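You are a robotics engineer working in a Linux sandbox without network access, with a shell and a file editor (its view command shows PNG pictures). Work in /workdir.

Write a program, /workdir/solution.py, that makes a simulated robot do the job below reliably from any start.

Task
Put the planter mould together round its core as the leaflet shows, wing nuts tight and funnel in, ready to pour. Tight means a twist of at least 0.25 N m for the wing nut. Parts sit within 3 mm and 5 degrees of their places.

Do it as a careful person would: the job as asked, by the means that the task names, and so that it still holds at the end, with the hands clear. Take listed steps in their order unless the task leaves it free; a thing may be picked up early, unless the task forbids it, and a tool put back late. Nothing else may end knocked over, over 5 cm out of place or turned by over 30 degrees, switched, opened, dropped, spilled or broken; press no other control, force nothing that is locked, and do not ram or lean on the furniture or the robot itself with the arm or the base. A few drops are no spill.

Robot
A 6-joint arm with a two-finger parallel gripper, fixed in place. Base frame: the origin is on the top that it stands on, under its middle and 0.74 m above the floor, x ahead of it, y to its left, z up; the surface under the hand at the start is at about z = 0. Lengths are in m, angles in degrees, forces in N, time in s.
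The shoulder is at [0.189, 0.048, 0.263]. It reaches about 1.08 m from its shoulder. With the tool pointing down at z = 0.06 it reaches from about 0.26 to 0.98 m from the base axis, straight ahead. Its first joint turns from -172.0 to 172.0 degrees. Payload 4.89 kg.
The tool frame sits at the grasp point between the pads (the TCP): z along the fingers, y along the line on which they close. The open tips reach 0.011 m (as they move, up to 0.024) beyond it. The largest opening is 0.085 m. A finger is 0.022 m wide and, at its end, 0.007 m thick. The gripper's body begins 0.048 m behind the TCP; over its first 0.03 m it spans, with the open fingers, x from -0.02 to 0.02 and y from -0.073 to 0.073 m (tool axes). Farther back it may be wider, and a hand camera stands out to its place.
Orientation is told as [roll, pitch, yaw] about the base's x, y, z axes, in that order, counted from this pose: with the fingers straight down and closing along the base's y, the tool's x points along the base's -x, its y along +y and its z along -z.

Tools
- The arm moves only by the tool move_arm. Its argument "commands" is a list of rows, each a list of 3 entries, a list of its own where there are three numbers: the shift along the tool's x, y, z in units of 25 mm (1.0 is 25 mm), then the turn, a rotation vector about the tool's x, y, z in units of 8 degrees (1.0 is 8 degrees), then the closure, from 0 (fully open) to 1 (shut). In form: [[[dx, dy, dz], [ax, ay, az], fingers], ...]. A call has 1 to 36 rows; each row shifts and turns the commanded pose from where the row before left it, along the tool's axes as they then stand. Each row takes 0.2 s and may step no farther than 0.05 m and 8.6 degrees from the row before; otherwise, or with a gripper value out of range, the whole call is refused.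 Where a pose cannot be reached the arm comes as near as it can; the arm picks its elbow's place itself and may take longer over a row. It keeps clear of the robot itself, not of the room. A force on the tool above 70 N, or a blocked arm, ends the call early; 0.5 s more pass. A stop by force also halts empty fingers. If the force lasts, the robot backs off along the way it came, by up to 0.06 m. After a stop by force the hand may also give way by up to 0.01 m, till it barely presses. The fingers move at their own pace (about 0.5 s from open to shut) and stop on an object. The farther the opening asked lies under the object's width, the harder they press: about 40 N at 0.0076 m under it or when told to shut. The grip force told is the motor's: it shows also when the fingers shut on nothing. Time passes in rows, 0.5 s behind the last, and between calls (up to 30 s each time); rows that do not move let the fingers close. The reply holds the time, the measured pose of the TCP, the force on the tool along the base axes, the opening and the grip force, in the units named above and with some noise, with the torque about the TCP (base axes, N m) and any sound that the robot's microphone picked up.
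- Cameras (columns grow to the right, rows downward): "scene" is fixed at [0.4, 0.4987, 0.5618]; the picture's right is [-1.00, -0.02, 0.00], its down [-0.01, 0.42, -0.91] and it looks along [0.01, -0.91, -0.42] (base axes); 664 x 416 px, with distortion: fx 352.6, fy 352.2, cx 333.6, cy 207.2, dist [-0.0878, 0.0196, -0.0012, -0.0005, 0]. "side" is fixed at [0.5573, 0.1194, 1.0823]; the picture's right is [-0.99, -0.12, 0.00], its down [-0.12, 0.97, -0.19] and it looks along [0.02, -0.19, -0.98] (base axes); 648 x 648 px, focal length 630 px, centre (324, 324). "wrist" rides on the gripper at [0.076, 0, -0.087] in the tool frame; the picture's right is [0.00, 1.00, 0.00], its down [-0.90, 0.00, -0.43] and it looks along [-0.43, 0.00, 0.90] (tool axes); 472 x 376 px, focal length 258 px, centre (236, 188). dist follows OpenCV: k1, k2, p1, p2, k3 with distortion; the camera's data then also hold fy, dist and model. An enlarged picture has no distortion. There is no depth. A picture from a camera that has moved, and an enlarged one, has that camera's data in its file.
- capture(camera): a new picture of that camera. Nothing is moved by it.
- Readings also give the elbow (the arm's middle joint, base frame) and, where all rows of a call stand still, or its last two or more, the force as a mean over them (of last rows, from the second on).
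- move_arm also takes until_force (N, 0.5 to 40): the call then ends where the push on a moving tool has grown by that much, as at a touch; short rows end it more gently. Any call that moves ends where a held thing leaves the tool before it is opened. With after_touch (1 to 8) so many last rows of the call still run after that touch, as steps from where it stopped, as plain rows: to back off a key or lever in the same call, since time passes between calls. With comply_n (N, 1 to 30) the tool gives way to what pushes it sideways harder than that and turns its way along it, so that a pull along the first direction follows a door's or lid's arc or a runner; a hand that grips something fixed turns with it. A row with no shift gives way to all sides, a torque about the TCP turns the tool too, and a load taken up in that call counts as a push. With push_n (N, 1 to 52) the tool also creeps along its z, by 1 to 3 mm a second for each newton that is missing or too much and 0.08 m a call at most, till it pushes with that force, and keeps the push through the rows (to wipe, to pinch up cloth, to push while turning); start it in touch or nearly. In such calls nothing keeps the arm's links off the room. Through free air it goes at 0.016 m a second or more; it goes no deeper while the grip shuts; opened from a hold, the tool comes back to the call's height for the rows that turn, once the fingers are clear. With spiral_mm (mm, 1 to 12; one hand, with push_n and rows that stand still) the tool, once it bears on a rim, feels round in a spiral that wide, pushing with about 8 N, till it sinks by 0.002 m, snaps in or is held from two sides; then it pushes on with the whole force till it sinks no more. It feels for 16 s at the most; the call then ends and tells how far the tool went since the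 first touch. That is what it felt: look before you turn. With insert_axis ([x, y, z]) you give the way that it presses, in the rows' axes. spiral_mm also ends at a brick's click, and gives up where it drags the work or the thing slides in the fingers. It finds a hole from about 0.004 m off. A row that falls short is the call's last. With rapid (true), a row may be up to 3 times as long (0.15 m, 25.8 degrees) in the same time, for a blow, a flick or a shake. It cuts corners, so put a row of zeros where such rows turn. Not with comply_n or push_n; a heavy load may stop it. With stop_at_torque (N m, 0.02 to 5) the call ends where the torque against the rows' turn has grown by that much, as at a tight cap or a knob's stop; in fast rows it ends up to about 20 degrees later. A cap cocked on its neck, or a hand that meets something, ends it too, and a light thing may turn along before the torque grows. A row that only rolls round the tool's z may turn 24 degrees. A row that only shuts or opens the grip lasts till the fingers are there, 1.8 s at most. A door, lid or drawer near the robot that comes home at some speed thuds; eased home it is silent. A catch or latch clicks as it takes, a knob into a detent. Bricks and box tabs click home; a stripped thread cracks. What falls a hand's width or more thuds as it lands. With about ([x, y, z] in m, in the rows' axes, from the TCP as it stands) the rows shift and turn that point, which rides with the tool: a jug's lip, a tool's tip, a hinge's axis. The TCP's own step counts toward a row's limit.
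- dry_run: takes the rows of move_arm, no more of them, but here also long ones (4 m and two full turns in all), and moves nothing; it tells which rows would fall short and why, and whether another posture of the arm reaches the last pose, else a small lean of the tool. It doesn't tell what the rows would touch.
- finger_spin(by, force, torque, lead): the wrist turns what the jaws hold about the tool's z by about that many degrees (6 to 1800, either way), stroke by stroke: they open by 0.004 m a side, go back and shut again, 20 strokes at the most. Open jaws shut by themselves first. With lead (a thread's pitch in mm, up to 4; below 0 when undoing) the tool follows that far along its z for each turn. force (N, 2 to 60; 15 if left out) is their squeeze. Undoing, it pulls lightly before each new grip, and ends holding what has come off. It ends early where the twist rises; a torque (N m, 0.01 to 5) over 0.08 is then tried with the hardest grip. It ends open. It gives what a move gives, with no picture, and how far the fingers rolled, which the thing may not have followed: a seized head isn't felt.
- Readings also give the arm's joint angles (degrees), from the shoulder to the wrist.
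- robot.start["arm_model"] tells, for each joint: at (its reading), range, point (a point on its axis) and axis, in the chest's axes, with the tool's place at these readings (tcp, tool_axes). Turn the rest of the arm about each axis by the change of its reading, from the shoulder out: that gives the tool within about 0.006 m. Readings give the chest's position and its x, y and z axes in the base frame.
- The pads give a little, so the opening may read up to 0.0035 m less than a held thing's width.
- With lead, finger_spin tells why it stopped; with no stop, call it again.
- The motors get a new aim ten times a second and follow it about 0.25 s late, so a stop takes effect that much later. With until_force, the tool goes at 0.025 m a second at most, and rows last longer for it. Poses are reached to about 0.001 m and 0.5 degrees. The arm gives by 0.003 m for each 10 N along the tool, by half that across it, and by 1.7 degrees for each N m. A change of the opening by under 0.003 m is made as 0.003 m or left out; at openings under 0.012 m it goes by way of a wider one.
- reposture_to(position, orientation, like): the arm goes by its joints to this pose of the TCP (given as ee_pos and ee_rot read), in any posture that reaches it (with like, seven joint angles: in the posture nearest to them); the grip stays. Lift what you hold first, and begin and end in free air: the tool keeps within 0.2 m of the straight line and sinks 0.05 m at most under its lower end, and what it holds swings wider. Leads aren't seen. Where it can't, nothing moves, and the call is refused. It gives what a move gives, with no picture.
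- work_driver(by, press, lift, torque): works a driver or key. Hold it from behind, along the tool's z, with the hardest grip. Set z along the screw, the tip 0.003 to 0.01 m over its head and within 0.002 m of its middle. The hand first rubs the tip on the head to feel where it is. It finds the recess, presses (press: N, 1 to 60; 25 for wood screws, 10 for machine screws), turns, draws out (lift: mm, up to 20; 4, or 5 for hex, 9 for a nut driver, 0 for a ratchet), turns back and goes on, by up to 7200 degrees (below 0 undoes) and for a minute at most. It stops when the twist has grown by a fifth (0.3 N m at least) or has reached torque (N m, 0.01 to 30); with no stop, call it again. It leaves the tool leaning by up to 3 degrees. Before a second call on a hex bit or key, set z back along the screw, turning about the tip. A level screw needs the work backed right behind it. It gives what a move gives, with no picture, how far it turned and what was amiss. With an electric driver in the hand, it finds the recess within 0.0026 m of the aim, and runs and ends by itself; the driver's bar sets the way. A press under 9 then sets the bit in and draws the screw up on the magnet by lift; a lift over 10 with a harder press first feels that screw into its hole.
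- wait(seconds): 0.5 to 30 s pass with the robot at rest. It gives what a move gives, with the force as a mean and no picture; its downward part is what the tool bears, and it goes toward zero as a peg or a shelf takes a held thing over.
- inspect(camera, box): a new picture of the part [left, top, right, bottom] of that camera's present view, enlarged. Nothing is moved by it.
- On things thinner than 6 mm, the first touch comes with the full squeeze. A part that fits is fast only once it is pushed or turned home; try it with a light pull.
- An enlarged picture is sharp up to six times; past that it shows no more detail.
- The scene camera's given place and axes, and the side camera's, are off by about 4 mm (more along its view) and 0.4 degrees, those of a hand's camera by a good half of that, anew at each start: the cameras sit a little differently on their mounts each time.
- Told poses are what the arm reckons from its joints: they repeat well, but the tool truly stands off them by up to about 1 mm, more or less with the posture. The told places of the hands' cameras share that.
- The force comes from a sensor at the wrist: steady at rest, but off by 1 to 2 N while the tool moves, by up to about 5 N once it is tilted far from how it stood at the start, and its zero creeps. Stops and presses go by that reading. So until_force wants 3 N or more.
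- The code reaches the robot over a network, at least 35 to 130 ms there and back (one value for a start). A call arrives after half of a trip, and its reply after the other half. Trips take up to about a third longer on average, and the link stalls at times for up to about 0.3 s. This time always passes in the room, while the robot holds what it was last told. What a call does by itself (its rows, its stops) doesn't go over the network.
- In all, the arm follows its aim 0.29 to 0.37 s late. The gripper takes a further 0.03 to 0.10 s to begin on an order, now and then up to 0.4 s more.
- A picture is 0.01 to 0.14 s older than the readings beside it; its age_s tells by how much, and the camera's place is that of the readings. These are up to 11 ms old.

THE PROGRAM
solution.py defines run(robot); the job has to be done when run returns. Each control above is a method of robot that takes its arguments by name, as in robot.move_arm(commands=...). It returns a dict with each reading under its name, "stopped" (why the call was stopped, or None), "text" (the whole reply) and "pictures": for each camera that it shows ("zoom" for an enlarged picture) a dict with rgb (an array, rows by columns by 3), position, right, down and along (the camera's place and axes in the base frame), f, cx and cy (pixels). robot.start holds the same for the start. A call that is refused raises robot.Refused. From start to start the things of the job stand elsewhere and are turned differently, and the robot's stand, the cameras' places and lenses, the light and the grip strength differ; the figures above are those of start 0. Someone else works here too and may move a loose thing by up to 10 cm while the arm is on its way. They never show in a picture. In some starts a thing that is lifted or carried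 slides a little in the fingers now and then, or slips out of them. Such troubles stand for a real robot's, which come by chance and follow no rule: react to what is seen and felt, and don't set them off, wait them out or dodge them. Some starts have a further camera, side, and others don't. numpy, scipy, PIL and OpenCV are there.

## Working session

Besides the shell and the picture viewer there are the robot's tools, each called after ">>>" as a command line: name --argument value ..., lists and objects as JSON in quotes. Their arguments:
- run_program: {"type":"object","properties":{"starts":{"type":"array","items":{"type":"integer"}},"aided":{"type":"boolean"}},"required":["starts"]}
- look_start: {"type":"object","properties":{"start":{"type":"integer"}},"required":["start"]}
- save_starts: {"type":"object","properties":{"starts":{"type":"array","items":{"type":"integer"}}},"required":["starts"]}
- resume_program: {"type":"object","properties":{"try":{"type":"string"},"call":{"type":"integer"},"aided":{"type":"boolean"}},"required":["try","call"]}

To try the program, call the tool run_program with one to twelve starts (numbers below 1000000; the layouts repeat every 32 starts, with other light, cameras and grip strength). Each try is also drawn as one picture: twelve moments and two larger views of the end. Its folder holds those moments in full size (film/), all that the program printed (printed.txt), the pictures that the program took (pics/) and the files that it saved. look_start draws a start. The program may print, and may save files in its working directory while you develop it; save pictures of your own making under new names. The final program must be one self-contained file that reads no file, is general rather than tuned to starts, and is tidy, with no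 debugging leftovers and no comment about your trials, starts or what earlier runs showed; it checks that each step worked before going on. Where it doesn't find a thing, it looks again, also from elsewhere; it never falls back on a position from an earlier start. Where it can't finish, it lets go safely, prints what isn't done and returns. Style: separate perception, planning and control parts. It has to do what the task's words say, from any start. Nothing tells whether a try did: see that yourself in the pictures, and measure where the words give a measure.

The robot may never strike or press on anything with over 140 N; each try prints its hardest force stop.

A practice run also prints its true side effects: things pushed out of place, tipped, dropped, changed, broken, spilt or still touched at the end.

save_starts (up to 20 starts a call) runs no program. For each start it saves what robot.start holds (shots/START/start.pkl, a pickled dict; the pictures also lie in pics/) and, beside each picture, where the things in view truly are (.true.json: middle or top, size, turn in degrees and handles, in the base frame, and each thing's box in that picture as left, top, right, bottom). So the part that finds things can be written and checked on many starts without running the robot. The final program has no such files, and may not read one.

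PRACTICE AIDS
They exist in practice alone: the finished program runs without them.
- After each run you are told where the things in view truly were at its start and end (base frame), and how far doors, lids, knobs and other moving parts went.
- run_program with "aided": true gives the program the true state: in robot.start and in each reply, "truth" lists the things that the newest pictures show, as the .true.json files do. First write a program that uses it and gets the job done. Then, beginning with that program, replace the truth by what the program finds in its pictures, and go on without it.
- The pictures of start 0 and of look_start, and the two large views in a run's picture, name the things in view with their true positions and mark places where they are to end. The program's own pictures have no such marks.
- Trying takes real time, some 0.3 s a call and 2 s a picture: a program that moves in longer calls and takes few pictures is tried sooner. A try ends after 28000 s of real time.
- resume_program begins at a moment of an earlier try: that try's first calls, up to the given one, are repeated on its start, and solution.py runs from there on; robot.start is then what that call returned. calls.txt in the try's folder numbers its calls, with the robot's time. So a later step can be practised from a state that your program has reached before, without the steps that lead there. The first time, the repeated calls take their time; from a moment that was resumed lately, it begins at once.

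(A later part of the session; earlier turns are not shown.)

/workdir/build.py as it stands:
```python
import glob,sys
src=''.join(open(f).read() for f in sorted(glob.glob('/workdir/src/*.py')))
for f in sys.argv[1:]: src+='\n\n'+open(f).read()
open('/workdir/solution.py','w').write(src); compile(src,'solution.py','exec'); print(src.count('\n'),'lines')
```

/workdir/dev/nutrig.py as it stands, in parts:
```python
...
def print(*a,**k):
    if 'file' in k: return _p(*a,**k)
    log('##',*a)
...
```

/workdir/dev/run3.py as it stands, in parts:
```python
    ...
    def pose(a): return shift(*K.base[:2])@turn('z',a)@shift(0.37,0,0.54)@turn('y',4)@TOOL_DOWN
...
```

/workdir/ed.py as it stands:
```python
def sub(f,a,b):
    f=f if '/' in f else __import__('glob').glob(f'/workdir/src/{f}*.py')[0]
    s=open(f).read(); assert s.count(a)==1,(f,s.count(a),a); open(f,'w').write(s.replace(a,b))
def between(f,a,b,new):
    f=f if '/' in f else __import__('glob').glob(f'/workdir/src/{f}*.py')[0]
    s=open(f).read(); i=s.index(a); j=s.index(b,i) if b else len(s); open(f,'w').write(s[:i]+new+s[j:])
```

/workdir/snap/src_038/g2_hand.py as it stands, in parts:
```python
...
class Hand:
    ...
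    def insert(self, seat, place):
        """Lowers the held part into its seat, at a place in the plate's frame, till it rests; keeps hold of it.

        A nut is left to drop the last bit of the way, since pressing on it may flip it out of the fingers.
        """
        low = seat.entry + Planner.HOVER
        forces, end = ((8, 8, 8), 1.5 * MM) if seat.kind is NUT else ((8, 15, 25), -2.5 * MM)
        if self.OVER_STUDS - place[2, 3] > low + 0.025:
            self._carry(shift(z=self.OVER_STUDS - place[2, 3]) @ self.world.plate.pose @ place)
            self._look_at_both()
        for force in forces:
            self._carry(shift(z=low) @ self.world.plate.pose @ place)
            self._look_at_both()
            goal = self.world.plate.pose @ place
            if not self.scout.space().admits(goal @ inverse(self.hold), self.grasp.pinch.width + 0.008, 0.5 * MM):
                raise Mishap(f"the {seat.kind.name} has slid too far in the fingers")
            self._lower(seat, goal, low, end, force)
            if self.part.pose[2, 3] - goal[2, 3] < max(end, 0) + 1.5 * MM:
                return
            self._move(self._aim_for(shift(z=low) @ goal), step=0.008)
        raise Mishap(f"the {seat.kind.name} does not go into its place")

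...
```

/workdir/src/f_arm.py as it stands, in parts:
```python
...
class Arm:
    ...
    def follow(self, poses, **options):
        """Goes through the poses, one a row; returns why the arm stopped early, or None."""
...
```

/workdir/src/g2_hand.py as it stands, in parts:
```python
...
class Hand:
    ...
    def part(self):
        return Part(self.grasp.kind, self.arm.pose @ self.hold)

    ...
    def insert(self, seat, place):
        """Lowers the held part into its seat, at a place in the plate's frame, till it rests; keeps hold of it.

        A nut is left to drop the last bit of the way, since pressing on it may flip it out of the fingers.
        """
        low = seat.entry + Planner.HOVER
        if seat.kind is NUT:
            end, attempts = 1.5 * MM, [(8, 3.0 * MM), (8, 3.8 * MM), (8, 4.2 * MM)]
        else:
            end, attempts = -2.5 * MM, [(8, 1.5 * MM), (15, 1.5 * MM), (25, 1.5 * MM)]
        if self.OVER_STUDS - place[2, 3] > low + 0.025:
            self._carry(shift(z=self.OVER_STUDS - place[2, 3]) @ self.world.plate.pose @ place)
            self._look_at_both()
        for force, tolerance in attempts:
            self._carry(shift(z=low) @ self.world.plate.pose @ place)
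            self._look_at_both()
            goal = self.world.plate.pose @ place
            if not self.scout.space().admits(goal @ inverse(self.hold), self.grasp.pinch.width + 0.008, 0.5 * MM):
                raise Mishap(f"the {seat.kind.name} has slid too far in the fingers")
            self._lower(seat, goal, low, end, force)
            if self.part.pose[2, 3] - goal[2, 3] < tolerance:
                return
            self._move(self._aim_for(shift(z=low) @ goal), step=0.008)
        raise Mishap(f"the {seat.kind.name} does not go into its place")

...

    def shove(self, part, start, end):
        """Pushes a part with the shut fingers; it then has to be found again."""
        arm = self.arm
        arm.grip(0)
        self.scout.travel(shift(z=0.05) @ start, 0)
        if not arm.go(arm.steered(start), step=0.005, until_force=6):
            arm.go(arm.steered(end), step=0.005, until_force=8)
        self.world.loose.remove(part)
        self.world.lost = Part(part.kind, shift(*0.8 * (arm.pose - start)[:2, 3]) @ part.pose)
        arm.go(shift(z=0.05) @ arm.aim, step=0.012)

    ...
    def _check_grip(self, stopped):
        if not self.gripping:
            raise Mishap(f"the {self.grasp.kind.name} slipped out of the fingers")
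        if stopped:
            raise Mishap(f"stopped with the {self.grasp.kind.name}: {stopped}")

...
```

>>> resume_program --try "039_start1162" --call 396

```text
start 1162: the program ran to its end; ended at 663 s after 3 calls; force stops 0; side effects: none; picture: runs/041_start1162/film.png
truly, at the start (base frame, m): clamping plate middle [0.356, -0.338, 0.066], turned -132.0 degrees; foot piece middle [0.245, -0.202, 0.017], turned -49.0 degrees; core middle [0.184, -0.093, 0.03], turned 105.0 degrees; side piece middle [0.744, -0.576, 0.033], turned -90.0 degrees; side piece middle [0.428, -0.472, 0.033], turned 122.0 degrees; side piece middle [0.524, -0.421, 0.033], turned 45.0 degrees; side piece middle [0.692, -0.502, 0.033], turned 86.0 degrees; collar middle [0.394, -0.053, 0.017], turned -33.0 degrees; clamp bar middle [0.563, -0.197, 0.007], turned -60.0 degrees; sprue funnel middle [0.388, 0.103, 0.024], turned -83.0 degrees; wing nut middle [0.859, -0.378, 0.008], turned 151.0 degrees; wing nut middle [0.652, -0.4, 0.008], turned -86.0 degrees; leaflet middle [0.672, -0.065, 0.133], turned -47.0 degrees
truly, at the end (base frame, m): clamping plate middle [0.356, -0.338, 0.066], turned -133.0 degrees; foot piece middle [0.356, -0.338, 0.034], turned -133.0 degrees; core middle [0.356, -0.339, 0.069], turned 91.0 degrees; side piece middle [0.389, -0.338, 0.058], turned -43.0 degrees; side piece middle [0.355, -0.305, 0.058], turned 47.0 degrees; side piece middle [0.323, -0.339, 0.058], turned 137.0 degrees; side piece middle [0.357, -0.372, 0.058], turned -133.0 degrees; collar middle [0.356, -0.339, 0.09], turned -91.0 degrees; clamp bar middle [0.356, -0.338, 0.115], turned -133.0 degrees; sprue funnel middle [0.388, 0.103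, 0.024], turned -83.0 degrees; wing nut middle [0.41, -0.279, 0.141], turned -103.0 degrees; wing nut middle [0.301, -0.396, 0.133], turned 150.0 degrees; leaflet middle [0.672, -0.065, 0.133], turned -47.0 degrees; funnel rest middle [0.301, -0.004, 0.012], turned -45.0 degrees
moved [-1.7 -0.5 -3.6] dt 7.2999999999999545 stopped in row 2: it sank and bears again, or is held from two sides; the commanded pose is now the measured one [-1.3, -2.6, 0.5] 0.042
time_s: 660.0
ee_pos: [0.4262, -0.2826, 0.1408]
ee_rot: [11.4, 89.1, -1.6]
ft_force: [-1.3, -2.6, 0.5]
mean force: [-0.85, -1.68, 2.86]
torque: [0.01, 0.19, -0.22]
width: 0.042
grip_force: 30.4
joint angles: [-40.4, 58.9, 0.0, 68.6, 38.4, 117.5, -0.6]
elbow: [0.3409, -0.231, 0.483]
joints allow a turn about the tool's z of: [170.0, -170.0]
the tool went since the first touch: [-0.002, -0.0007, -0.0035]
chest position: [-0.0002, -0.0002, 0.2631]
chest axes: [[1.0, 0.0, 0.0], [0.0, 1.0, 0.0], [0.0, 0.0, 1.0]]
stopped in row 2: it sank and bears again, or is held from two sides; the commanded pose is now the measured one
[]
```

```bash
cd /workdir && cat > dev/spiral_test.py <<'EOF'
import numpy as np
from scipy.spatial.transform import Rotation
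def run(robot):
    r = robot.start
    R = Rotation.from_euler("xyz", r["ee_rot"], degrees=True).as_matrix() @ np.diag([-1., 1, -1])
    down = (R.T @ [0, 0, -1.]).tolist()
    p0 = np.array(r["ee_pos"]); t0 = r["time_s"]
    q = robot.move_arm(commands=[[[0,0,0],[0,0,0],1]]*2, push_n=4, spiral_mm=2.5, insert_axis=down)
    print('moved', ((np.array(q["ee_pos"])-p0)*1e3).round(1), 'tool z', R[:,2].round(2), 'dt %.1f'%(q["time_s"]-t0), q["stopped"], q["ft_force"], q["width"])
    q = robot.move_arm(commands=[[[0,0,0],[0,0,0],1-0.056/0.085]])
    print([l for l in q["text"].split('\n') if 'heard' in l or 'sound' in l])
    q = robot.move_arm(commands=[[[0,0,-0.45],[0,0,0],1-0.056/0.085]]*5)
EOF
cp dev/spiral_test.py solution.py
```

```text
(no output)
```

>>> resume_program --try "038_start1125" --call 288

```text
start 1125: the program ran to its end; ended at 465 s after 3 calls; force stops 0; side effects: none; picture: runs/042_start1125/film.png
truly, at the start (base frame, m): clamping plate middle [0.265, -0.504, 0.066], turned -92.0 degrees; foot piece middle [0.183, -0.264, 0.017], turned -85.0 degrees; core middle [0.25, -0.043, 0.03], turned -71.0 degrees; side piece middle [0.295, -0.706, 0.033], turned 121.0 degrees; side piece middle [0.209, -0.824, 0.033], turned -109.0 degrees; side piece middle [0.126, -0.609, 0.033], turned 152.0 degrees; side piece middle [0.135, -0.769, 0.033], turned 94.0 degrees; collar middle [0.36, -0.287, 0.017], turned 131.0 degrees; clamp bar middle [0.385, -0.5, 0.007], turned -90.0 degrees; sprue funnel middle [0.441, -0.071, 0.024], turned -17.0 degrees; wing nut middle [0.121, -0.387, 0.008], turned -167.0 degrees; wing nut middle [0.418, -0.637, 0.008], turned -118.0 degrees
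truly, at the end (base frame, m): clamping plate middle [0.265, -0.505, 0.066], turned -92.0 degrees; foot piece middle [0.265, -0.504, 0.034], turned -2.0 degrees; core middle [0.265, -0.504, 0.069], turned -119.0 degrees; side piece middle [0.24, -0.526, 0.058], turned 177.0 degrees; side piece middle [0.288, -0.481, 0.058], turned -2.0 degrees; side piece middle [0.242, -0.48, 0.058], turned 89.0 degrees; side piece middle [0.286, -0.529, 0.058], turned -92.0 degrees; collar middle [0.265, -0.505, 0.09], turned 113.0 degrees; clamp bar middle [0.265, -0.504, 0.115], turned -92.0 degrees; sprue funnel middle [0.441, -0.071, 0.024], turned -17.0 degrees; wing nut middle [0.263, -0.584, 0.141], turned 119.0 degrees; wing nut middle [0.418, -0.637, 0.008], turned -118.0 degrees; leaflet middle [0.58, -0.467, 0.133], turned -92.0 degrees
moved [ 1.8  1.  -1.9] tool z [0.88 0.47 0.12] dt 6.6 stopped in row 2: it sank and bears again, or is held from two sides; the commanded pose is now the measured one [1.6, -3.5, 1.7] 0.042
[]
```

>>> resume_program --try "038_start1143" --call 279

```text
start 1143: the program ran to its end; ended at 465 s after 3 calls; force stops 0; side effects: none; picture: runs/043_start1143/film.png
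truly, at the start (base frame, m): clamping plate middle [0.246, -0.502, 0.066], turned -92.0 degrees; foot piece middle [0.119, -0.296, 0.017], turned -109.0 degrees; core middle [0.47, -0.183, 0.03], turned -136.0 degrees; side piece middle [0.071, -0.774, 0.033], turned -163.0 degrees; side piece middle [0.365, -0.912, 0.033], turned -64.0 degrees; side piece middle [0.335, -0.714, 0.033], turned -145.0 degrees; side piece middle [0.315, -0.794, 0.033], turned -173.0 degrees; collar middle [0.332, -0.29, 0.017], turned -167.0 degrees; clamp bar middle [0.405, -0.501, 0.007], turned -105.0 degrees; sprue funnel middle [0.394, -0.091, 0.024], turned -99.0 degrees; wing nut middle [0.219, -0.672, 0.008], turned 98.0 degrees; wing nut middle [0.03, -0.648, 0.008], turned 74.0 degrees
truly, at the end (base frame, m): clamping plate middle [0.246, -0.502, 0.066], turned -93.0 degrees; foot piece middle [0.245, -0.501, 0.034], turned -93.0 degrees; core middle [0.245, -0.501, 0.069], turned -171.0 degrees; side piece middle [0.267, -0.525, 0.058], turned -92.0 degrees; side piece middle [0.269, -0.479, 0.058], turned -3.0 degrees; side piece middle [0.222, -0.476, 0.058], turned 87.0 degrees; side piece middle [0.22, -0.522, 0.058], turned 178.0 degrees; collar middle [0.244, -0.501, 0.09], turned 174.0 degrees; clamp bar middle [0.245, -0.502, 0.115], turned -93.0 degrees; sprue funnel middle [0.394, -0.091, 0.024], turned -99.0 degrees; wing nut middle [0.242, -0.582, 0.141], turned 131.0 degrees; wing nut middle [0.03, -0.648, 0.008], turned 74.0 degrees; leaflet middle [0.581, -0.514, 0.133], turned -90.0 degrees
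moved [ 2.1  1.  -3.2] tool z [0.75 0.65 0.12] dt 5.5 stopped in row 2: it sank and bears again, or is held from two sides; the commanded pose is now the measured one [0.6, -1.6, 2.6] 0.0432
[]
```

>>> resume_program --try "038_start1147" --call 296

```text
start 1147: the program ran to its end; ended at 468 s after 3 calls; force stops 0; side effects: none; picture: runs/044_start1147/film.png
truly, at the start (base frame, m): clamping plate middle [0.508, -0.08, 0.066], turned 112.0 degrees; foot piece middle [0.701, -0.235, 0.017], turned 177.0 degrees; core middle [0.92, -0.288, 0.03], turned -4.0 degrees; side piece middle [0.216, -0.471, 0.033], turned 54.0 degrees; side piece middle [0.32, -0.28, 0.033], turned 138.0 degrees; side piece middle [0.211, -0.25, 0.033], turned 94.0 degrees; side piece middle [0.296, -0.377, 0.033], turned -138.0 degrees; collar middle [0.663, -0.354, 0.017], turned 87.0 degrees; clamp bar middle [0.475, -0.334, 0.007], turned -177.0 degrees; sprue funnel middle [0.74, -0.118, 0.024], turned 144.0 degrees; wing nut middle [0.121, -0.392, 0.008], turned -103.0 degrees; wing nut middle [0.187, -0.35, 0.008], turned -9.0 degrees; leaflet middle [0.52, -0.559, 0.133], turned -173.0 degrees; plaster planter middle [0.08, -0.6, 0.026], turned 180.0 degrees; plaster planter middle [-0.01, -0.6, 0.026], turned -165.0 degrees
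truly, at the end (base frame, m): clamping plate middle [0.508, -0.08, 0.066], turned 112.0 degrees; foot piece middle [0.508, -0.081, 0.034], turned -158.0 degrees; core middle [0.508, -0.081, 0.069], turned -14.0 degrees; side piece middle [0.521, -0.051, 0.058], turned 22.0 degrees; side piece middle [0.478, -0.068, 0.058], turned 112.0 degrees; side piece middle [0.495, -0.111, 0.058], turned -158.0 degrees; side piece middle [0.538, -0.094, 0.058], turned -68.0 degrees; collar middle [0.508, -0.08, 0.09], turned 93.0 degrees; clamp bar middle [0.508, -0.081, 0.115], turned -68.0 degrees; sprue funnel middle [0.74, -0.118, 0.024], turned 144.0 degrees; wing nut middle [0.121, -0.392, 0.008], turned -103.0 degrees; wing nut middle [0.538, -0.155, 0.141], turned 158.0 degrees; leaflet middle [0.52, -0.559, 0.133], turned -173.0 degrees; funnel rest middle [0.835, -0.36, 0.012], turned 180.0 degrees
moved [ 0.9  2.7 -3.5] tool z [0.39 0.91 0.13] dt 6.9 stopped in row 2: it sank and bears again, or is held from two sides; the commanded pose is now the measured one [6.4, 1.7, -1.2] 0.0432
[]
```

>>> resume_program --try "038_start1150" --call 433

```text
start 1150: the program ran to its end; ended at 750 s after 3 calls; force stops 0; side effects: none; picture: runs/045_start1150/film.png
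truly, at the start (base frame, m): clamping plate middle [0.182, -0.535, 0.066], turned 11.0 degrees; foot piece middle [0.241, -0.26, 0.017], turned -98.0 degrees; core middle [0.429, -0.174, 0.03], turned 94.0 degrees; side piece middle [0.085, -0.764, 0.033], turned 119.0 degrees; side piece middle [0.398, -0.871, 0.033], turned 31.0 degrees; side piece middle [0.271, -0.849, 0.033], turned 2.0 degrees; side piece middle [0.315, -0.747, 0.033], turned -46.0 degrees; collar middle [0.367, -0.28, 0.017], turned -83.0 degrees; clamp bar middle [0.383, -0.57, 0.007], turned -94.0 degrees; sprue funnel middle [0.106, -0.36, 0.024], turned -87.0 degrees; wing nut middle [0.514, -0.709, 0.008], turned 41.0 degrees; wing nut middle [0.223, -0.732, 0.008], turned 39.0 degrees; leaflet middle [0.543, -0.451, 0.133], turned -90.0 degrees; funnel rest middle [0.36, -0.165, 0.012], turned -90.0 degrees
truly, at the end (base frame, m): clamping plate middle [0.182, -0.535, 0.066], turned 11.0 degrees; foot piece middle [0.182, -0.536, 0.034], turned -79.0 degrees; core middle [0.182, -0.536, 0.069], turned 117.0 degrees; side piece middle [0.163, -0.563, 0.058], turned -169.0 degrees; side piece middle [0.154, -0.517, 0.058], turned 100.0 degrees; side piece middle [0.2, -0.509, 0.058], turned 11.0 degrees; side piece middle [0.209, -0.554, 0.058], turned -79.0 degrees; collar middle [0.181, -0.536, 0.09], turned -118.0 degrees; clamp bar middle [0.182, -0.536, 0.115], turned -169.0 degrees; sprue funnel middle [0.106, -0.36, 0.024], turned -87.0 degrees; wing nut middle [0.103, -0.551, 0.141], turned 146.0 degrees; wing nut middle [0.261, -0.52, 0.133], turned -159.0 degrees
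moved [ 1.3  1.  -3.7] tool z [0.73 0.68 0.01] dt 6.8 stopped in row 2: it sank and bears again, or is held from two sides; the commanded pose is now the measured one [-0.4, -3.3, 0.0] 0.0428
[]
```

>>> resume_program --try "038_start1127" --call 291

```text
start 1127: the program ran to its end; ended at 464 s after 3 calls; force stops 0; side effects: none; picture: runs/046_start1127/film.png
truly, at the start (base frame, m): clamping plate middle [0.245, -0.5, 0.066], turned -90.0 degrees; foot piece middle [0.085, -0.379, 0.017], turned 178.0 degrees; core middle [0.289, -0.173, 0.03], turned -16.0 degrees; side piece middle [0.371, -0.661, 0.033], turned -23.0 degrees; side piece middle [0.29, -0.862, 0.033], turned 161.0 degrees; side piece middle [0.123, -0.652, 0.033], turned 24.0 degrees; side piece middle [0.496, -0.842, 0.033], turned -78.0 degrees; collar middle [0.281, -0.291, 0.017], turned -130.0 degrees; clamp bar middle [0.401, -0.503, 0.007], turned -95.0 degrees; sprue funnel middle [0.339, -0.139, 0.017], turned -107.0 degrees; wing nut middle [0.135, -0.763, 0.008], turned -65.0 degrees; wing nut middle [0.201, -0.646, 0.008], turned -7.0 degrees
truly, at the end (base frame, m): clamping plate middle [0.245, -0.5, 0.066], turned -90.0 degrees; foot piece middle [0.244, -0.5, 0.034], turned -90.0 degrees; core middle [0.244, -0.501, 0.069], turned -32.0 degrees; side piece middle [0.22, -0.524, 0.058], turned 180.0 degrees; side piece middle [0.267, -0.524, 0.058], turned -90.0 degrees; side piece middle [0.22, -0.477, 0.058], turned 90.0 degrees; side piece middle [0.267, -0.477, 0.058], turned 0.0 degrees; collar middle [0.244, -0.5, 0.09], turned 146.0 degrees; clamp bar middle [0.244, -0.5, 0.115], turned -90.0 degrees; sprue funnel middle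 [0.339, -0.139, 0.017], turned -107.0 degrees; wing nut middle [0.135, -0.763, 0.008], turned -65.0 degrees; wing nut middle [0.245, -0.58, 0.141], turned 120.0 degrees; leaflet middle [0.579, -0.505, 0.133], turned -94.0 degrees
moved [ 0.9  1.6 -2.9] tool z [ 0.85  0.52 -0.02] dt 5.3 stopped in row 2: it sank and bears again, or is held from two sides; the commanded pose is now the measured one [1.4, -1.2, 1.8] 0.0433
[]
```

>>> resume_program --try "039_start1152" --call 416

```text
start 1152: the program ran to its end; ended at 657 s after 3 calls; force stops 0; side effects: none; picture: runs/047_start1152/film.png
truly, at the start (base frame, m): clamping plate middle [0.614, -0.204, 0.066], turned 82.0 degrees; foot piece middle [0.791, -0.193, 0.017], turned -179.0 degrees; core middle [0.866, -0.092, 0.03], turned -7.0 degrees; side piece middle [0.342, -0.252, 0.033], turned 16.0 degrees; side piece middle [0.211, -0.025, 0.033], turned 162.0 degrees; side piece middle [0.448, -0.378, 0.033], turned 126.0 degrees; side piece middle [0.426, 0.017, 0.033], turned 2.0 degrees; collar middle [0.789, -0.344, 0.017], turned -177.0 degrees; clamp bar middle [0.218, -0.342, 0.007], turned 57.0 degrees; sprue funnel middle [0.911, -0.227, 0.024], turned 151.0 degrees; wing nut middle [0.484, -0.116, 0.008], turned -96.0 degrees; wing nut middle [0.429, -0.289, 0.008], turned -22.0 degrees
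truly, at the end (base frame, m): clamping plate middle [0.614, -0.204, 0.066], turned 82.0 degrees; foot piece middle [0.613, -0.203, 0.034], turned 172.0 degrees; core middle [0.613, -0.203, 0.069], turned -47.0 degrees; side piece middle [0.632, -0.229, 0.058], turned -98.0 degrees; side piece middle [0.638, -0.183, 0.058], turned -8.0 degrees; side piece middle [0.593, -0.177, 0.058], turned 83.0 degrees; side piece middle [0.587, -0.223, 0.058], turned 171.0 degrees; collar middle [0.614, -0.203, 0.09], turned 175.0 degrees; clamp bar middle [0.613, -0.204, 0.115], turned 82.0 degrees; sprue funnel middle [0.911, -0.227, 0.024], turned 151.0 degrees; wing nut middle [0.603, -0.283, 0.133], turned 101.0 degrees; wing nut middle [0.624, -0.125, 0.141], turned 35.0 degrees; funnel rest middle [0.885, -0.31, 0.012], turned 180.0 degrees
moved [ 1.  -0.6 -1.6] tool z [ 0.57 -0.78 -0.25] dt 7.1 stopped in row 2: it sank and bears again, or is held from two sides; the commanded pose is now the measured one [0.1, -5.3, -1.8] 0.042
[]
```

```bash
cd /workdir && python3 - <<'EOF'
from ed import *
sub('g2','''        if seat.kind is NUT:
            end, attempts = 1.5 * MM, [(8, 3.0 * MM), (8, 3.8 * MM), (8, 4.2 * MM)]
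        else:
            end, attempts = -2.5 * MM, [(8, 1.5 * MM), (15, 1.5 * MM), (25, 1.5 * MM)]
''','''        forces, end = ((8, 8, 8), 1.5 * MM) if seat.kind is NUT else ((8, 15, 25), -2.5 * MM)
        tolerance = max(end, 0) + 1.5 * MM
''')
sub('g2','for force, tolerance in attempts:','for force in forces:')
sub('g2','''            if self.part.pose[2, 3] - goal[2, 3] < tolerance:
''','''            if seat.kind is NUT and tolerance <= (self.part.pose - goal)[2, 3] < seat.entry + 1.5 * MM:
                self._feel_for_stud()
            if (self.part.pose - goal)[2, 3] < tolerance:
''')
sub('g2','''    def shove(self, part, start, end):''','''    def _feel_for_stud(self):
        """Rubs a nut that bears on its stud's tip round in a small spiral till it sinks over it."""
        arm = self.arm
        arm.follow([arm.aim] * 2, push_n=4, spiral_mm=2.5, insert_axis=(-arm.aim[2, :3]).tolist())
        arm.aim = arm.pose
        self._check_grip(None)

    def shove(self, part, start, end):''')
EOF
grep -n "lowered\|_lower\|insert" dev/logger.py | head; python3 build.py dev/logger.py; rm -rf snap/src_039; cp -r src snap/src_048
```

```text
88:wrapm(Hand,'_lower',after=lambda s,r,seat,goal,h,e,f: log('  lowered',f,dpose(goal,s.part.pose).round(1)))
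2589 lines
```

>>> run_program --starts '[1170,1171,1172,1173,1189,1190,1191,1194,1200,1207,1211,1214]'

```text
start 1170: the program ran to its end; ended at 841 s after 530 calls; force stops 0; side effects: none; picture: runs/048_start1170/film.png
truly, at the start (base frame, m): clamping plate middle [0.191, -0.434, 0.066], turned 133.0 degrees; foot piece middle [0.186, -0.194, 0.017], turned -84.0 degrees; core middle [0.339, -0.017, 0.03], turned -37.0 degrees; side piece middle [0.496, -0.735, 0.033], turned -91.0 degrees; side piece middle [0.273, -0.684, 0.033], turned -73.0 degrees; side piece middle [0.335, -0.767, 0.033], turned -63.0 degrees; side piece middle [0.193, -0.621, 0.033], turned 151.0 degrees; collar middle [0.388, -0.215, 0.017], turned -96.0 degrees; clamp bar middle [0.357, -0.485, 0.007], turned 88.0 degrees; sprue funnel middle [0.471, -0.064, 0.024], turned 145.0 degrees; wing nut middle [0.178, -0.685, 0.008], turned 19.0 degrees; wing nut middle [0.419, -0.609, 0.008], turned -86.0 degrees; leaflet middle [0.578, -0.428, 0.133], turned -90.0 degrees; funnel rest middle [0.36, -0.115, 0.012], turned -90.0 degrees
truly, at the end (base frame, m): clamping plate middle [0.191, -0.433, 0.066], turned 133.0 degrees; foot piece middle [0.191, -0.433, 0.034], turned -137.0 degrees; core middle [0.191, -0.433, 0.069], turned -70.0 degrees; side piece middle [0.192, -0.4, 0.058], turned 44.0 degrees; side piece middle [0.189, -0.465, 0.058], turned -137.0 degrees; side piece middle [0.223, -0.434, 0.058], turned -47.0 degrees; side piece middle [0.158, -0.432, 0.058], turned 133.0 degrees; collar middle [0.191, -0.433, 0.09], turned 172.0 degrees; clamp bar middle [0.191, -0.433, 0.115], turned 133.0 degrees; sprue funnel middle [0.191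, -0.433, 0.132], turned 68.0 degrees; wing nut middle [0.246, -0.491, 0.133], turned 158.0 degrees; wing nut middle [0.136, -0.375, 0.133], turned 112.0 degrees; leaflet middle [0.578, -0.428, 0.133], turned -90.0 degrees
Trying again: the side piece is not where it was seen.
A wing nut is down and tight at 0.64 N m.
A wing nut is down and tight at 0.54 N m.
The mould is assembled, the wing nuts are tight and the funnel is in.

start 1171: the program ran to its end; ended at 851 s after 515 calls; force stops 0; side effects: none; picture: runs/048_start1171/film.png
truly, at the start (base frame, m): clamping plate middle [0.151, -0.382, 0.066], turned -52.0 degrees; foot piece middle [0.235, -0.18, 0.017], turned -90.0 degrees; core middle [0.286, -0.064, 0.03], turned 86.0 degrees; side piece middle [0.299, -0.661, 0.033], turned -55.0 degrees; side piece middle [0.329, -0.555, 0.033], turned 25.0 degrees; side piece middle [0.425, -0.581, 0.033], turned 141.0 degrees; side piece middle [0.508, -0.648, 0.033], turned 121.0 degrees; collar middle [0.382, -0.221, 0.017], turned -75.0 degrees; clamp bar middle [0.331, -0.403, 0.007], turned -86.0 degrees; sprue funnel middle [0.51, -0.078, 0.024], turned 50.0 degrees; wing nut middle [0.35, -0.755, 0.008], turned 57.0 degrees; wing nut middle [0.412, -0.475, 0.008], turned 34.0 degrees
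truly, at the end (base frame, m): clamping plate middle [0.151, -0.381, 0.066], turned -53.0 degrees; foot piece middle [0.151, -0.381, 0.034], turned -143.0 degrees; core middle [0.151, -0.381, 0.069], turned 32.0 degrees; side piece middle [0.147, -0.413, 0.058], turned -143.0 degrees; side piece middle [0.118, -0.376, 0.058], turned 127.0 degrees; side piece middle [0.184, -0.385, 0.058], turned -53.0 degrees; side piece middle [0.156, -0.349, 0.058], turned 37.0 degrees; collar middle [0.151, -0.381, 0.09], turned -127.0 degrees; clamp bar middle [0.151, -0.381, 0.115], turned -53.0 degrees; sprue funnel middle [0.151, -0.381, 0.132], turned 42.0 degrees; wing nut middle [0.103, -0.317, 0.133], turned 109.0 degrees; wing nut middle [0.199, -0.444, 0.133], turned 171.0 degrees; leaflet middle [0.581, -0.371, 0.133], turned -89.0 degrees
A wing nut is down and tight at 0.65 N m.
A wing nut is down and tight at 0.68 N m.
The mould is assembled, the wing nuts are tight and the funnel is in.

start 1172: the program ran to its end; ended at 1332 s after 748 calls; force stops 1, the hardest at 123 N; side effects: none; picture: runs/048_start1172/film.png
truly, at the start (base frame, m): clamping plate middle [0.555, -0.286, 0.066], turned 69.0 degrees; foot piece middle [0.351, -0.025, 0.017], turned -42.0 degrees; core middle [0.285, 0.118, 0.03], turned 143.0 degrees; side piece middle [0.77, -0.208, 0.033], turned 94.0 degrees; side piece middle [0.752, -0.33, 0.033], turned 6.0 degrees; side piece middle [0.831, -0.269, 0.033], turned 79.0 degrees; side piece middle [0.764, -0.504, 0.033], turned 84.0 degrees; collar middle [0.493, 0.045, 0.017], turned -30.0 degrees; clamp bar middle [0.632, -0.085, 0.007], turned -48.0 degrees; sprue funnel middle [0.374, -0.179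, 0.024], turned 12.0 degrees; wing nut middle [0.719, -0.427, 0.008], turned -179.0 degrees; wing nut middle [0.824, -0.431, 0.008], turned 140.0 degrees; funnel rest middle [0.371, 0.138, 0.012], turned -45.0 degrees; leaflet middle [0.787, 0.01, 0.133], turned -48.0 degrees
truly, at the end (base frame, m): clamping plate middle [0.555, -0.286, 0.066], turned 69.0 degrees; foot piece middle [0.556, -0.285, 0.034], turned -21.0 degrees; core middle [0.556, -0.286, 0.069], turned 137.0 degrees; side piece middle [0.526, -0.298, 0.058], turned 159.0 degrees; side piece middle [0.542, -0.254, 0.058], turned 69.0 degrees; side piece middle [0.569, -0.315, 0.058], turned -111.0 degrees; side piece middle [0.586, -0.272, 0.058], turned -21.0 degrees; collar middle [0.556, -0.285, 0.09], turned -66.0 degrees; clamp bar middle [0.556, -0.286, 0.115], turned -111.0 degrees; sprue funnel middle [0.556, -0.285, 0.132], turned 36.0 degrees; wing nut middle [0.527, -0.361, 0.133], turned 113.0 degrees; wing nut middle [0.584, -0.211, 0.133], turned 173.0 degrees
Trying again: the foot piece is not where it was seen.
Trying again: stopped on the way: stopped in row 2: the held thing left the tool; the commanded pose is now the measured one.
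Trying again: stopped on the way: stopped in row 1: the held thing left the tool; the commanded pose is now the measured one.
Trying again: the side piece does not sit in its place.
Trying again: the wing nut lies otherwise than planned for.
A wing nut is down and tight at 0.53 N m.
Trying again: the wing nut has slid too far in the fingers.
Trying again: the wing nut has slid too far in the fingers.
Trying again: stopped on the way: stopped in row 20: the force on the tool passed its limit at 123 N (the readings are from after the stop); the commanded pose is now the measured one.
Trying again: the wing nut has slid too far in the fingers.
A wing nut is down and tight at 0.58 N m.
The mould is assembled, the wing nuts are tight and the funnel is in.

start 1173: the program ran to its end; ended at 932 s after 615 calls; force stops 0; side effects: none; picture: runs/048_start1173/film.png
truly, at the start (base frame, m): clamping plate middle [0.521, -0.176, 0.066], turned -47.0 degrees; foot piece middle [0.333, -0.019, 0.017], turned -59.0 degrees; core middle [0.299, -0.251, 0.03], turned 38.0 degrees; side piece middle [0.479, -0.34, 0.033], turned 147.0 degrees; side piece middle [0.721, -0.475, 0.033], turned 150.0 degrees; side piece middle [0.862, -0.197, 0.033], turned -158.0 degrees; side piece middle [0.772, -0.353, 0.033], turned -135.0 degrees; collar middle [0.464, 0.052, 0.017], turned 73.0 degrees; clamp bar middle [0.691, -0.113, 0.007], turned -30.0 degrees; sprue funnel middle [0.337, 0.264, 0.024], turned 118.0 degrees; wing nut middle [0.774, -0.243, 0.008], turned 4.0 degrees; wing nut middle [0.643, -0.289, 0.008], turned -30.0 degrees
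truly, at the end (base frame, m): clamping plate middle [0.52, -0.176, 0.066], turned -47.0 degrees; foot piece middle [0.519, -0.176, 0.034], turned -137.0 degrees; core middle [0.519, -0.177, 0.069], turned 45.0 degrees; side piece middle [0.486, -0.175, 0.058], turned 132.0 degrees; side piece middle [0.552, -0.177, 0.058], turned -47.0 degrees; side piece middle [0.52, -0.144, 0.058], turned 43.0 degrees; side piece middle [0.518, -0.209, 0.058], turned -137.0 degrees; collar middle [0.519, -0.177, 0.09], turned 104.0 degrees; clamp bar middle [0.52, -0.177, 0.115], turned -47.0 degrees; sprue funnel middle [0.52, -0.177, 0.132], turned 72.0 degrees; wing nut middle [0.465, -0.118, 0.133], turned 117.0 degrees; wing nut middle [0.575, -0.235, 0.133], turned 158.0 degrees
Trying again: stopped on the way: stopped in row 6: the held thing left the tool; the commanded pose is now the measured one.
Trying again: the side piece does not sit in its place.
Trying again: stopped on the way: stopped in row 7: the held thing left the tool; the commanded pose is now the measured one.
Trying again: stopped on the way: stopped in row 5: the held thing left the tool; the commanded pose is now the measured one.
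A wing nut is down and tight at 0.55 N m.
A wing nut is down and tight at 0.53 N m.
The mould is assembled, the wing nuts are tight and the funnel is in.

start 1189: the program ran to its end; ended at 893 s after 556 calls; force stops 0; side effects: none; picture: runs/048_start1189/film.png
truly, at the start (base frame, m): clamping plate middle [0.265, -0.504, 0.066], turned -92.0 degrees; foot piece middle [0.183, -0.264, 0.017], turned -85.0 degrees; core middle [0.25, -0.043, 0.03], turned -71.0 degrees; side piece middle [0.295, -0.706, 0.033], turned 121.0 degrees; side piece middle [0.209, -0.824, 0.033], turned -109.0 degrees; side piece middle [0.126, -0.609, 0.033], turned 152.0 degrees; side piece middle [0.135, -0.769, 0.033], turned 94.0 degrees; collar middle [0.36, -0.287, 0.017], turned 131.0 degrees; clamp bar middle [0.385, -0.5, 0.007], turned -90.0 degrees; sprue funnel middle [0.441, -0.071, 0.024], turned -17.0 degrees; wing nut middle [0.121, -0.387, 0.008], turned -167.0 degrees; wing nut middle [0.418, -0.637, 0.008], turned -118.0 degrees; funnel rest middle [0.36, -0.165, 0.012], turned -90.0 degrees; leaflet middle [0.58, -0.467, 0.133], turned -92.0 degrees
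truly, at the end (base frame, m): clamping plate middle [0.266, -0.505, 0.066], turned -92.0 degrees; foot piece middle [0.265, -0.505, 0.034], turned -92.0 degrees; core middle [0.265, -0.505, 0.069], turned -120.0 degrees; side piece middle [0.24, -0.528, 0.058], turned 177.0 degrees; side piece middle [0.288, -0.483, 0.058], turned -2.0 degrees; side piece middle [0.242, -0.481, 0.058], turned 88.0 degrees; side piece middle [0.287, -0.53, 0.058], turned -92.0 degrees; collar middle [0.265, -0.506, 0.09], turned 115.0 degrees; clamp bar middle [0.265, -0.505, 0.115], turned -92.0 degrees; sprue funnel middle [0.265, -0.506, 0.132], turned 41.0 degrees; wing nut middle [0.263, -0.585, 0.133], turned 100.0 degrees; wing nut middle [0.268, -0.425, 0.133], turned -155.0 degrees; leaflet middle [0.58, -0.467, 0.133], turned -92.0 degrees
A wing nut is down and tight at 0.53 N m.
Trying again: the wing nut has slid too far in the fingers.
Trying again: the wing nut lies otherwise than planned for.
A wing nut is down and tight at 0.53 N m.
Trying again: stopped on the way: stopped in row 9: the held thing left the tool; the commanded pose is now the measured one.
The mould is assembled, the wing nuts are tight and the funnel is in.

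start 1190: the program ran to its end; ended at 891 s after 532 calls; force stops 0; side effects: none; picture: runs/048_start1190/film.png
truly, at the start (base frame, m): clamping plate middle [0.203, -0.567, 0.066], turned -91.0 degrees; foot piece middle [0.159, -0.286, 0.017], turned -51.0 degrees; core middle [0.373, -0.281, 0.03], turned 175.0 degrees; side piece middle [0.509, -0.731, 0.033], turned 19.0 degrees; side piece middle [-0.014, -0.814, 0.033], turned -6.0 degrees; side piece middle [0.224, -0.789, 0.033], turned -108.0 degrees; side piece middle [0.131, -0.84, 0.033], turned -50.0 degrees; collar middle [0.359, -0.375, 0.017], turned 98.0 degrees; clamp bar middle [0.379, -0.821, 0.007], turned -104.0 degrees; sprue funnel middle [0.314, -0.127, 0.017], turned 128.0 degrees; wing nut middle [0.129, -0.765, 0.008], turned 113.0 degrees; wing nut middle [0.048, -0.642, 0.008], turned -164.0 degrees; leaflet middle [0.543, -0.419, 0.133], turned -91.0 degrees; funnel rest middle [0.303, -0.193, 0.012], turned -64.0 degrees
truly, at the end (base frame, m): clamping plate middle [0.203, -0.567, 0.066], turned -91.0 degrees; foot piece middle [0.204, -0.567, 0.034], turned -91.0 degrees; core middle [0.203, -0.567, 0.069], turned 144.0 degrees; side piece middle [0.227, -0.545, 0.058], turned 0.0 degrees; side piece middle [0.227, -0.591, 0.058], turned -91.0 degrees; side piece middle [0.181, -0.544, 0.058], turned 89.0 degrees; side piece middle [0.181, -0.59, 0.058], turned 179.0 degrees; collar middle [0.204, -0.568, 0.09], turned 7.0 degrees; clamp bar middle [0.204, -0.567, 0.115], turned -91.0 degrees; sprue funnel middle [0.204, -0.567, 0.132], turned 92.0 degrees; wing nut middle [0.204, -0.487, 0.133], turned 69.0 degrees; wing nut middle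 [0.202, -0.647, 0.133], turned 90.0 degrees; leaflet middle [0.543, -0.419, 0.133], turned -91.0 degrees
Trying again: stopped on the way: stopped in row 5: the held thing left the tool; the commanded pose is now the measured one.
A wing nut is down and tight at 0.48 N m.
A wing nut is down and tight at 0.61 N m.
The mould is assembled, the wing nuts are tight and the funnel is in.

start 1191: the program ran to its end; ended at 825 s after 518 calls; force stops 0; side effects: none; picture: runs/048_start1191/film.png
truly, at the start (base frame, m): clamping plate middle [0.245, -0.5, 0.066], turned -90.0 degrees; foot piece middle [0.085, -0.379, 0.017], turned 178.0 degrees; core middle [0.289, -0.173, 0.03], turned -16.0 degrees; side piece middle [0.371, -0.661, 0.033], turned -23.0 degrees; side piece middle [0.29, -0.862, 0.033], turned 161.0 degrees; side piece middle [0.123, -0.652, 0.033], turned 24.0 degrees; side piece middle [0.496, -0.842, 0.033], turned -78.0 degrees; collar middle [0.281, -0.291, 0.017], turned -130.0 degrees; clamp bar middle [0.401, -0.503, 0.007], turned -95.0 degrees; sprue funnel middle [0.339, -0.139, 0.017], turned -107.0 degrees; wing nut middle [0.135, -0.763, 0.008], turned -65.0 degrees; wing nut middle [0.201, -0.646, 0.008], turned -7.0 degrees; leaflet middle [0.579, -0.505, 0.133], turned -94.0 degrees; funnel rest middle [0.407, -0.15, 0.012], turned -110.0 degrees
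truly, at the end (base frame, m): clamping plate middle [0.245, -0.5, 0.066], turned -90.0 degrees; foot piece middle [0.245, -0.5, 0.034], turned -90.0 degrees; core middle [0.244, -0.5, 0.069], turned -32.0 degrees; side piece middle [0.222, -0.523, 0.058], turned -180.0 degrees; side piece middle [0.268, -0.523, 0.058], turned -90.0 degrees; side piece middle [0.222, -0.477, 0.058], turned 90.0 degrees; side piece middle [0.268, -0.477, 0.058], turned 0.0 degrees; collar middle [0.245, -0.5, 0.09], turned 140.0 degrees; clamp bar middle [0.245, -0.501, 0.115], turned -90.0 degrees; sprue funnel middle [0.244, -0.501, 0.132], turned 135.0 degrees; wing nut middle [0.245, -0.42, 0.133], turned -139.0 degrees; wing nut middle [0.245, -0.58, 0.133], turned 100.0 degrees; leaflet middle [0.579, -0.505, 0.133], turned -94.0 degrees
A wing nut is down and tight at 0.49 N m.
A wing nut is down and tight at 0.67 N m.
The mould is assembled, the wing nuts are tight and the funnel is in.

start 1194: the program ran to its end; ended at 847 s after 539 calls; force stops 0; side effects: none; picture: runs/048_start1194/film.png
truly, at the start (base frame, m): clamping plate middle [0.356, -0.338, 0.066], turned -132.0 degrees; foot piece middle [0.245, -0.202, 0.017], turned -49.0 degrees; core middle [0.184, -0.093, 0.03], turned 105.0 degrees; side piece middle [0.744, -0.576, 0.033], turned -90.0 degrees; side piece middle [0.428, -0.472, 0.033], turned 122.0 degrees; side piece middle [0.524, -0.421, 0.033], turned 45.0 degrees; side piece middle [0.692, -0.502, 0.033], turned 86.0 degrees; collar middle [0.394, -0.053, 0.017], turned -33.0 degrees; clamp bar middle [0.563, -0.197, 0.007], turned -60.0 degrees; sprue funnel middle [0.388, 0.103, 0.024], turned -83.0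 degrees; wing nut middle [0.859, -0.378, 0.008], turned 151.0 degrees; wing nut middle [0.652, -0.4, 0.008], turned -86.0 degrees; leaflet middle [0.672, -0.065, 0.133], turned -47.0 degrees; funnel rest middle [0.301, -0.004, 0.012], turned -45.0 degrees
truly, at the end (base frame, m): clamping plate middle [0.354, -0.338, 0.066], turned -132.0 degrees; foot piece middle [0.354, -0.339, 0.034], turned -132.0 degrees; core middle [0.354, -0.339, 0.069], turned 90.0 degrees; side piece middle [0.387, -0.338, 0.058], turned -42.0 degrees; side piece middle [0.353, -0.306, 0.058], turned 48.0 degrees; side piece middle [0.321, -0.34, 0.058], turned 138.0 degrees; side piece middle [0.355, -0.371, 0.058], turned -133.0 degrees; collar middle [0.354, -0.339, 0.09], turned -90.0 degrees; clamp bar middle [0.354, -0.339, 0.115], turned -133.0 degrees; sprue funnel middle [0.354, -0.339, 0.132], turned -125.0 degrees; wing nut middle [0.408, -0.279, 0.133], turned -124.0 degrees; wing nut middle [0.3, -0.397, 0.133], turned 133.0 degrees; funnel rest middle [0.301, -0.004, 0.012], turned -45.0 degrees
Trying again: the fingers did not close on the side piece as planned.
A wing nut is down and tight at 0.72 N m.
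A wing nut is down and tight at 0.68 N m.
The mould is assembled, the wing nuts are tight and the funnel is in.

start 1200: the program ran to its end; ended at 983 s after 624 calls; force stops 0; side effects: none; picture: runs/048_start1200/film.png
truly, at the start (base frame, m): clamping plate middle [0.29, 0.592, 0.067], turned -102.0 degrees; foot piece middle [0.069, 0.358, 0.017], turned -92.0 degrees; core middle [0.301, 0.39, 0.03], turned 80.0 degrees; side piece middle [-0.028, 0.885, 0.033], turned -101.0 degrees; side piece middle [0.039, 0.697, 0.033], turned 18.0 degrees; side piece middle [0.076, 0.79, 0.033], turned -5.0 degrees; side piece middle [0.063, 0.888, 0.033], turned -143.0 degrees; collar middle [-0.023, 0.224, 0.017], turned 13.0 degrees; clamp bar middle [0.092, 0.543, 0.007], turned -108.0 degrees; sprue funnel middle [0.19, 0.36, 0.024], turned 50.0 degrees; wing nut middle [0.214, 0.939, 0.008], turned 57.0 degrees; wing nut middle [0.404, 0.869, 0.008], turned 47.0 degrees
truly, at the end (base frame, m): clamping plate middle [0.29, 0.592, 0.067], turned -102.0 degrees; foot piece middle [0.069, 0.358, 0.017], turned -92.0 degrees; core middle [0.301, 0.39, 0.03], turned 80.0 degrees; side piece middle [-0.028, 0.885, 0.033], turned -101.0 degrees; side piece middle [0.039, 0.697, 0.033], turned 18.0 degrees; side piece middle [0.076, 0.79, 0.033], turned -5.0 degrees; side piece middle [0.063, 0.888, 0.033], turned -143.0 degrees; collar middle [-0.023, 0.224, 0.017], turned 13.0 degrees; clamp bar middle [0.092, 0.543, 0.007], turned -108.0 degrees; sprue funnel middle [0.19, 0.36, 0.024], turned 50.0 degrees; wing nut middle [0.214, 0.939, 0.008], turned 57.0 degrees; wing nut middle [0.404, 0.869, 0.008], turned 47.0 degrees
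ed on the way: the arm fell short.
Looking from elsewhere: stopped on the way: the arm fell short.
Looking from elsewhere: stopped on the way: the arm fell short.
Looking from elsewhere: stopped on the way: the arm fell short.
Looking from elsewhere: stopped on the way: the arm fell short.
Looking from elsewhere: stopped on the way: the arm fell short.
Looking from elsewhere: stopped on the way: the arm fell short.
Looking from elsewhere: stopped on the way: the arm fell short.
Looking from elsewhere: stopped on the way: the arm fell short.
Looking from elsewhere: stopped on the way: the arm fell short.
Looking from elsewhere: stopped on the way: the arm fell short.
Looking from elsewhere: stopped on the way: the arm fell short.
Looking from elsewhere: stopped on the way: the arm fell short.
Looking from elsewhere: stopped on the way: the arm fell short.
Looking from elsewhere: stopped on the way: the arm fell short.
Looking from elsewhere: stopped on the way: the arm fell short.
Looking from elsewhere: stopped on the way: the arm fell short.
Looking from elsewhere: stopped on the way: the arm fell short.
Looking from elsewhere: stopped on the way: the arm fell short.
Looking from elsewhere: stopped on the way: the arm fell short.
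Looking from elsewhere: stopped on the way: the arm fell short.
Looking from elsewhere: stopped on the way: the arm fell short.
Looking from elsewhere: stopped on the way: the arm fell short.
Looking from elsewhere: stopped on the way: the arm fell short.
Looking from elsewhere: stopped on the way: the arm fell short.
Looking from elsewhere: stopped on the way: the arm fell short.
Looking from elsewhere: stopped on the way: the arm fell short.
Looking from elsewhere: stopped on the way: the arm fell short.
Looking from elsewhere: stopped on the way: the arm fell short.
Looking from elsewhere: stopped on the way: the arm fell short.
Looking from elsewhere: stopped on the way: the arm fell short.
Looking from elsewhere: stopped on the way: the arm fell short.
Looking from elsewhere: stopped on the way: the arm fell short.
Looking from elsewhere: stopped on the way: the arm fell short.
Looking from elsewhere: stopped on the way: the arm fell short.
Looking from elsewhere: stopped on the way: the arm fell short.
Looking from elsewhere: stopped on the way: the arm fell short.
Stopped: the plate was not found. Not in place: foot piece, core, side piece, side piece, side piece, side piece, collar, clamp bar, wing nut, wing nut, funnel.

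start 1207: the program ran to its end; ended at 910 s after 545 calls; force stops 0; side effects: none; picture: runs/048_start1207/film.png
truly, at the start (base frame, m): clamping plate middle [0.246, -0.502, 0.066], turned -92.0 degrees; foot piece middle [0.119, -0.296, 0.017], turned -109.0 degrees; core middle [0.47, -0.183, 0.03], turned -136.0 degrees; side piece middle [0.071, -0.774, 0.033], turned -163.0 degrees; side piece middle [0.365, -0.912, 0.033], turned -64.0 degrees; side piece middle [0.335, -0.714, 0.033], turned -145.0 degrees; side piece middle [0.315, -0.794, 0.033], turned -173.0 degrees; collar middle [0.332, -0.29, 0.017], turned -167.0 degrees; clamp bar middle [0.405, -0.501, 0.007], turned -105.0 degrees; sprue funnel middle [0.394, -0.091, 0.024], turned -99.0 degrees; wing nut middle [0.219, -0.672, 0.008], turned 98.0 degrees; wing nut middle [0.03, -0.648, 0.008], turned 74.0 degrees
truly, at the end (base frame, m): clamping plate middle [0.246, -0.502, 0.066], turned -92.0 degrees; foot piece middle [0.245, -0.501, 0.034], turned -92.0 degrees; core middle [0.245, -0.502, 0.069], turned -172.0 degrees; side piece middle [0.266, -0.526, 0.058], turned -93.0 degrees; side piece middle [0.269, -0.479, 0.058], turned -2.0 degrees; side piece middle [0.222, -0.477, 0.058], turned 87.0 degrees; side piece middle [0.22, -0.523, 0.058], turned 178.0 degrees; collar middle [0.245, -0.502, 0.09], turned 175.0 degrees; clamp bar middle [0.245, -0.502, 0.115], turned 87.0 degrees; sprue funnel middle [0.246, -0.502, 0.132], turned -146.0 degrees; wing nut middle [0.242, -0.582, 0.133], turned 117.0 degrees; wing nut middle [0.249, -0.422, 0.133], turned 112.0 degrees; leaflet middle [0.581, -0.514, 0.133], turned -90.0 degrees
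Trying again: the fingers did not close on the side piece as planned.
Trying again: the clamp bar slipped out of the fingers.
A wing nut is down and tight at 0.54 N m.
Trying again: the wing nut lies otherwise than planned for.
A wing nut is down and tight at 0.59 N m.
The mould is assembled, the wing nuts are tight and the funnel is in.

start 1211: the program ran to its end; ended at 817 s after 514 calls; force stops 0; side effects: none; picture: runs/048_start1211/film.png
truly, at the start (base frame, m): clamping plate middle [0.508, -0.08, 0.066], turned 112.0 degrees; foot piece middle [0.701, -0.235, 0.017], turned 177.0 degrees; core middle [0.92, -0.288, 0.03], turned -4.0 degrees; side piece middle [0.216, -0.471, 0.033], turned 54.0 degrees; side piece middle [0.32, -0.28, 0.033], turned 138.0 degrees; side piece middle [0.211, -0.25, 0.033], turned 94.0 degrees; side piece middle [0.296, -0.377, 0.033], turned -138.0 degrees; collar middle [0.663, -0.354, 0.017], turned 87.0 degrees; clamp bar middle [0.475, -0.334, 0.007], turned -177.0 degrees; sprue funnel middle [0.74, -0.118, 0.024], turned 144.0 degrees; wing nut middle [0.121, -0.392, 0.008], turned -103.0 degrees; wing nut middle [0.187, -0.35, 0.008], turned -9.0 degrees; plaster planter middle [0.08, -0.6, 0.026], turned 180.0 degrees; leaflet middle [0.52, -0.559, 0.133], turned -173.0 degrees; plaster planter middle [-0.01, -0.6, 0.026], turned -165.0 degrees
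truly, at the end (base frame, m): clamping plate middle [0.507, -0.081, 0.066], turned 112.0 degrees; foot piece middle [0.508, -0.081, 0.034], turned -158.0 degrees; core middle [0.508, -0.081, 0.069], turned -13.0 degrees; side piece middle [0.521, -0.051, 0.058], turned 22.0 degrees; side piece middle [0.478, -0.068, 0.058], turned 112.0 degrees; side piece middle [0.495, -0.11, 0.058], turned -158.0 degrees; side piece middle [0.538, -0.094, 0.058], turned -69.0 degrees; collar middle [0.507, -0.081, 0.09], turned 92.0 degrees; clamp bar middle [0.507, -0.081, 0.115], turned -68.0 degrees; sprue funnel middle [0.508, -0.081, 0.132], turned 151.0 degrees; wing nut middle [0.478, -0.006, 0.133], turned -73.0 degrees; wing nut middle [0.537, -0.155, 0.133], turned 121.0 degrees
Trying again: the side piece lies otherwise than planned for.
A wing nut is down and tight at 0.58 N m.
A wing nut is down and tight at 0.49 N m.
The mould is assembled, the wing nuts are tight and the funnel is in.

start 1214: the program ran to its end; ended at 941 s after 547 calls; force stops 0; side effects: none; picture: runs/048_start1214/film.png
truly, at the start (base frame, m): clamping plate middle [0.182, -0.535, 0.066], turned 11.0 degrees; foot piece middle [0.241, -0.26, 0.017], turned -98.0 degrees; core middle [0.429, -0.174, 0.03], turned 94.0 degrees; side piece middle [0.085, -0.764, 0.033], turned 119.0 degrees; side piece middle [0.398, -0.871, 0.033], turned 31.0 degrees; side piece middle [0.271, -0.849, 0.033], turned 2.0 degrees; side piece middle [0.315, -0.747, 0.033], turned -46.0 degrees; collar middle [0.367, -0.28, 0.017], turned -83.0 degrees; clamp bar middle [0.383, -0.57, 0.007], turned -94.0 degrees; sprue funnel middle [0.106, -0.36, 0.024], turned -87.0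 degrees; wing nut middle [0.514, -0.709, 0.008], turned 41.0 degrees; wing nut middle [0.223, -0.732, 0.008], turned 39.0 degrees
truly, at the end (base frame, m): clamping plate middle [0.182, -0.535, 0.066], turned 11.0 degrees; foot piece middle [0.181, -0.536, 0.034], turned -80.0 degrees; core middle [0.182, -0.536, 0.069], turned 58.0 degrees; side piece middle [0.162, -0.562, 0.058], turned -169.0 degrees; side piece middle [0.155, -0.517, 0.058], turned 100.0 degrees; side piece middle [0.2, -0.509, 0.058], turned 11.0 degrees; side piece middle [0.208, -0.554, 0.058], turned -79.0 degrees; collar middle [0.181, -0.536, 0.09], turned -117.0 degrees; clamp bar middle [0.182, -0.536, 0.115], turned -169.0 degrees; sprue funnel middle [0.182, -0.536, 0.132], turned -106.0 degrees; wing nut middle [0.103, -0.55, 0.133], turned 82.0 degrees; wing nut middle [0.26, -0.52, 0.133], turned 124.0 degrees; leaflet middle [0.543, -0.451, 0.133], turned -90.0 degrees; funnel rest middle [0.36, -0.165, 0.012], turned -90.0 degrees
A wing nut is down and tight at 0.72 N m.
A wing nut is down and tight at 0.63 N m.
The mould is assembled, the wing nuts are tight and the funnel is in.
```

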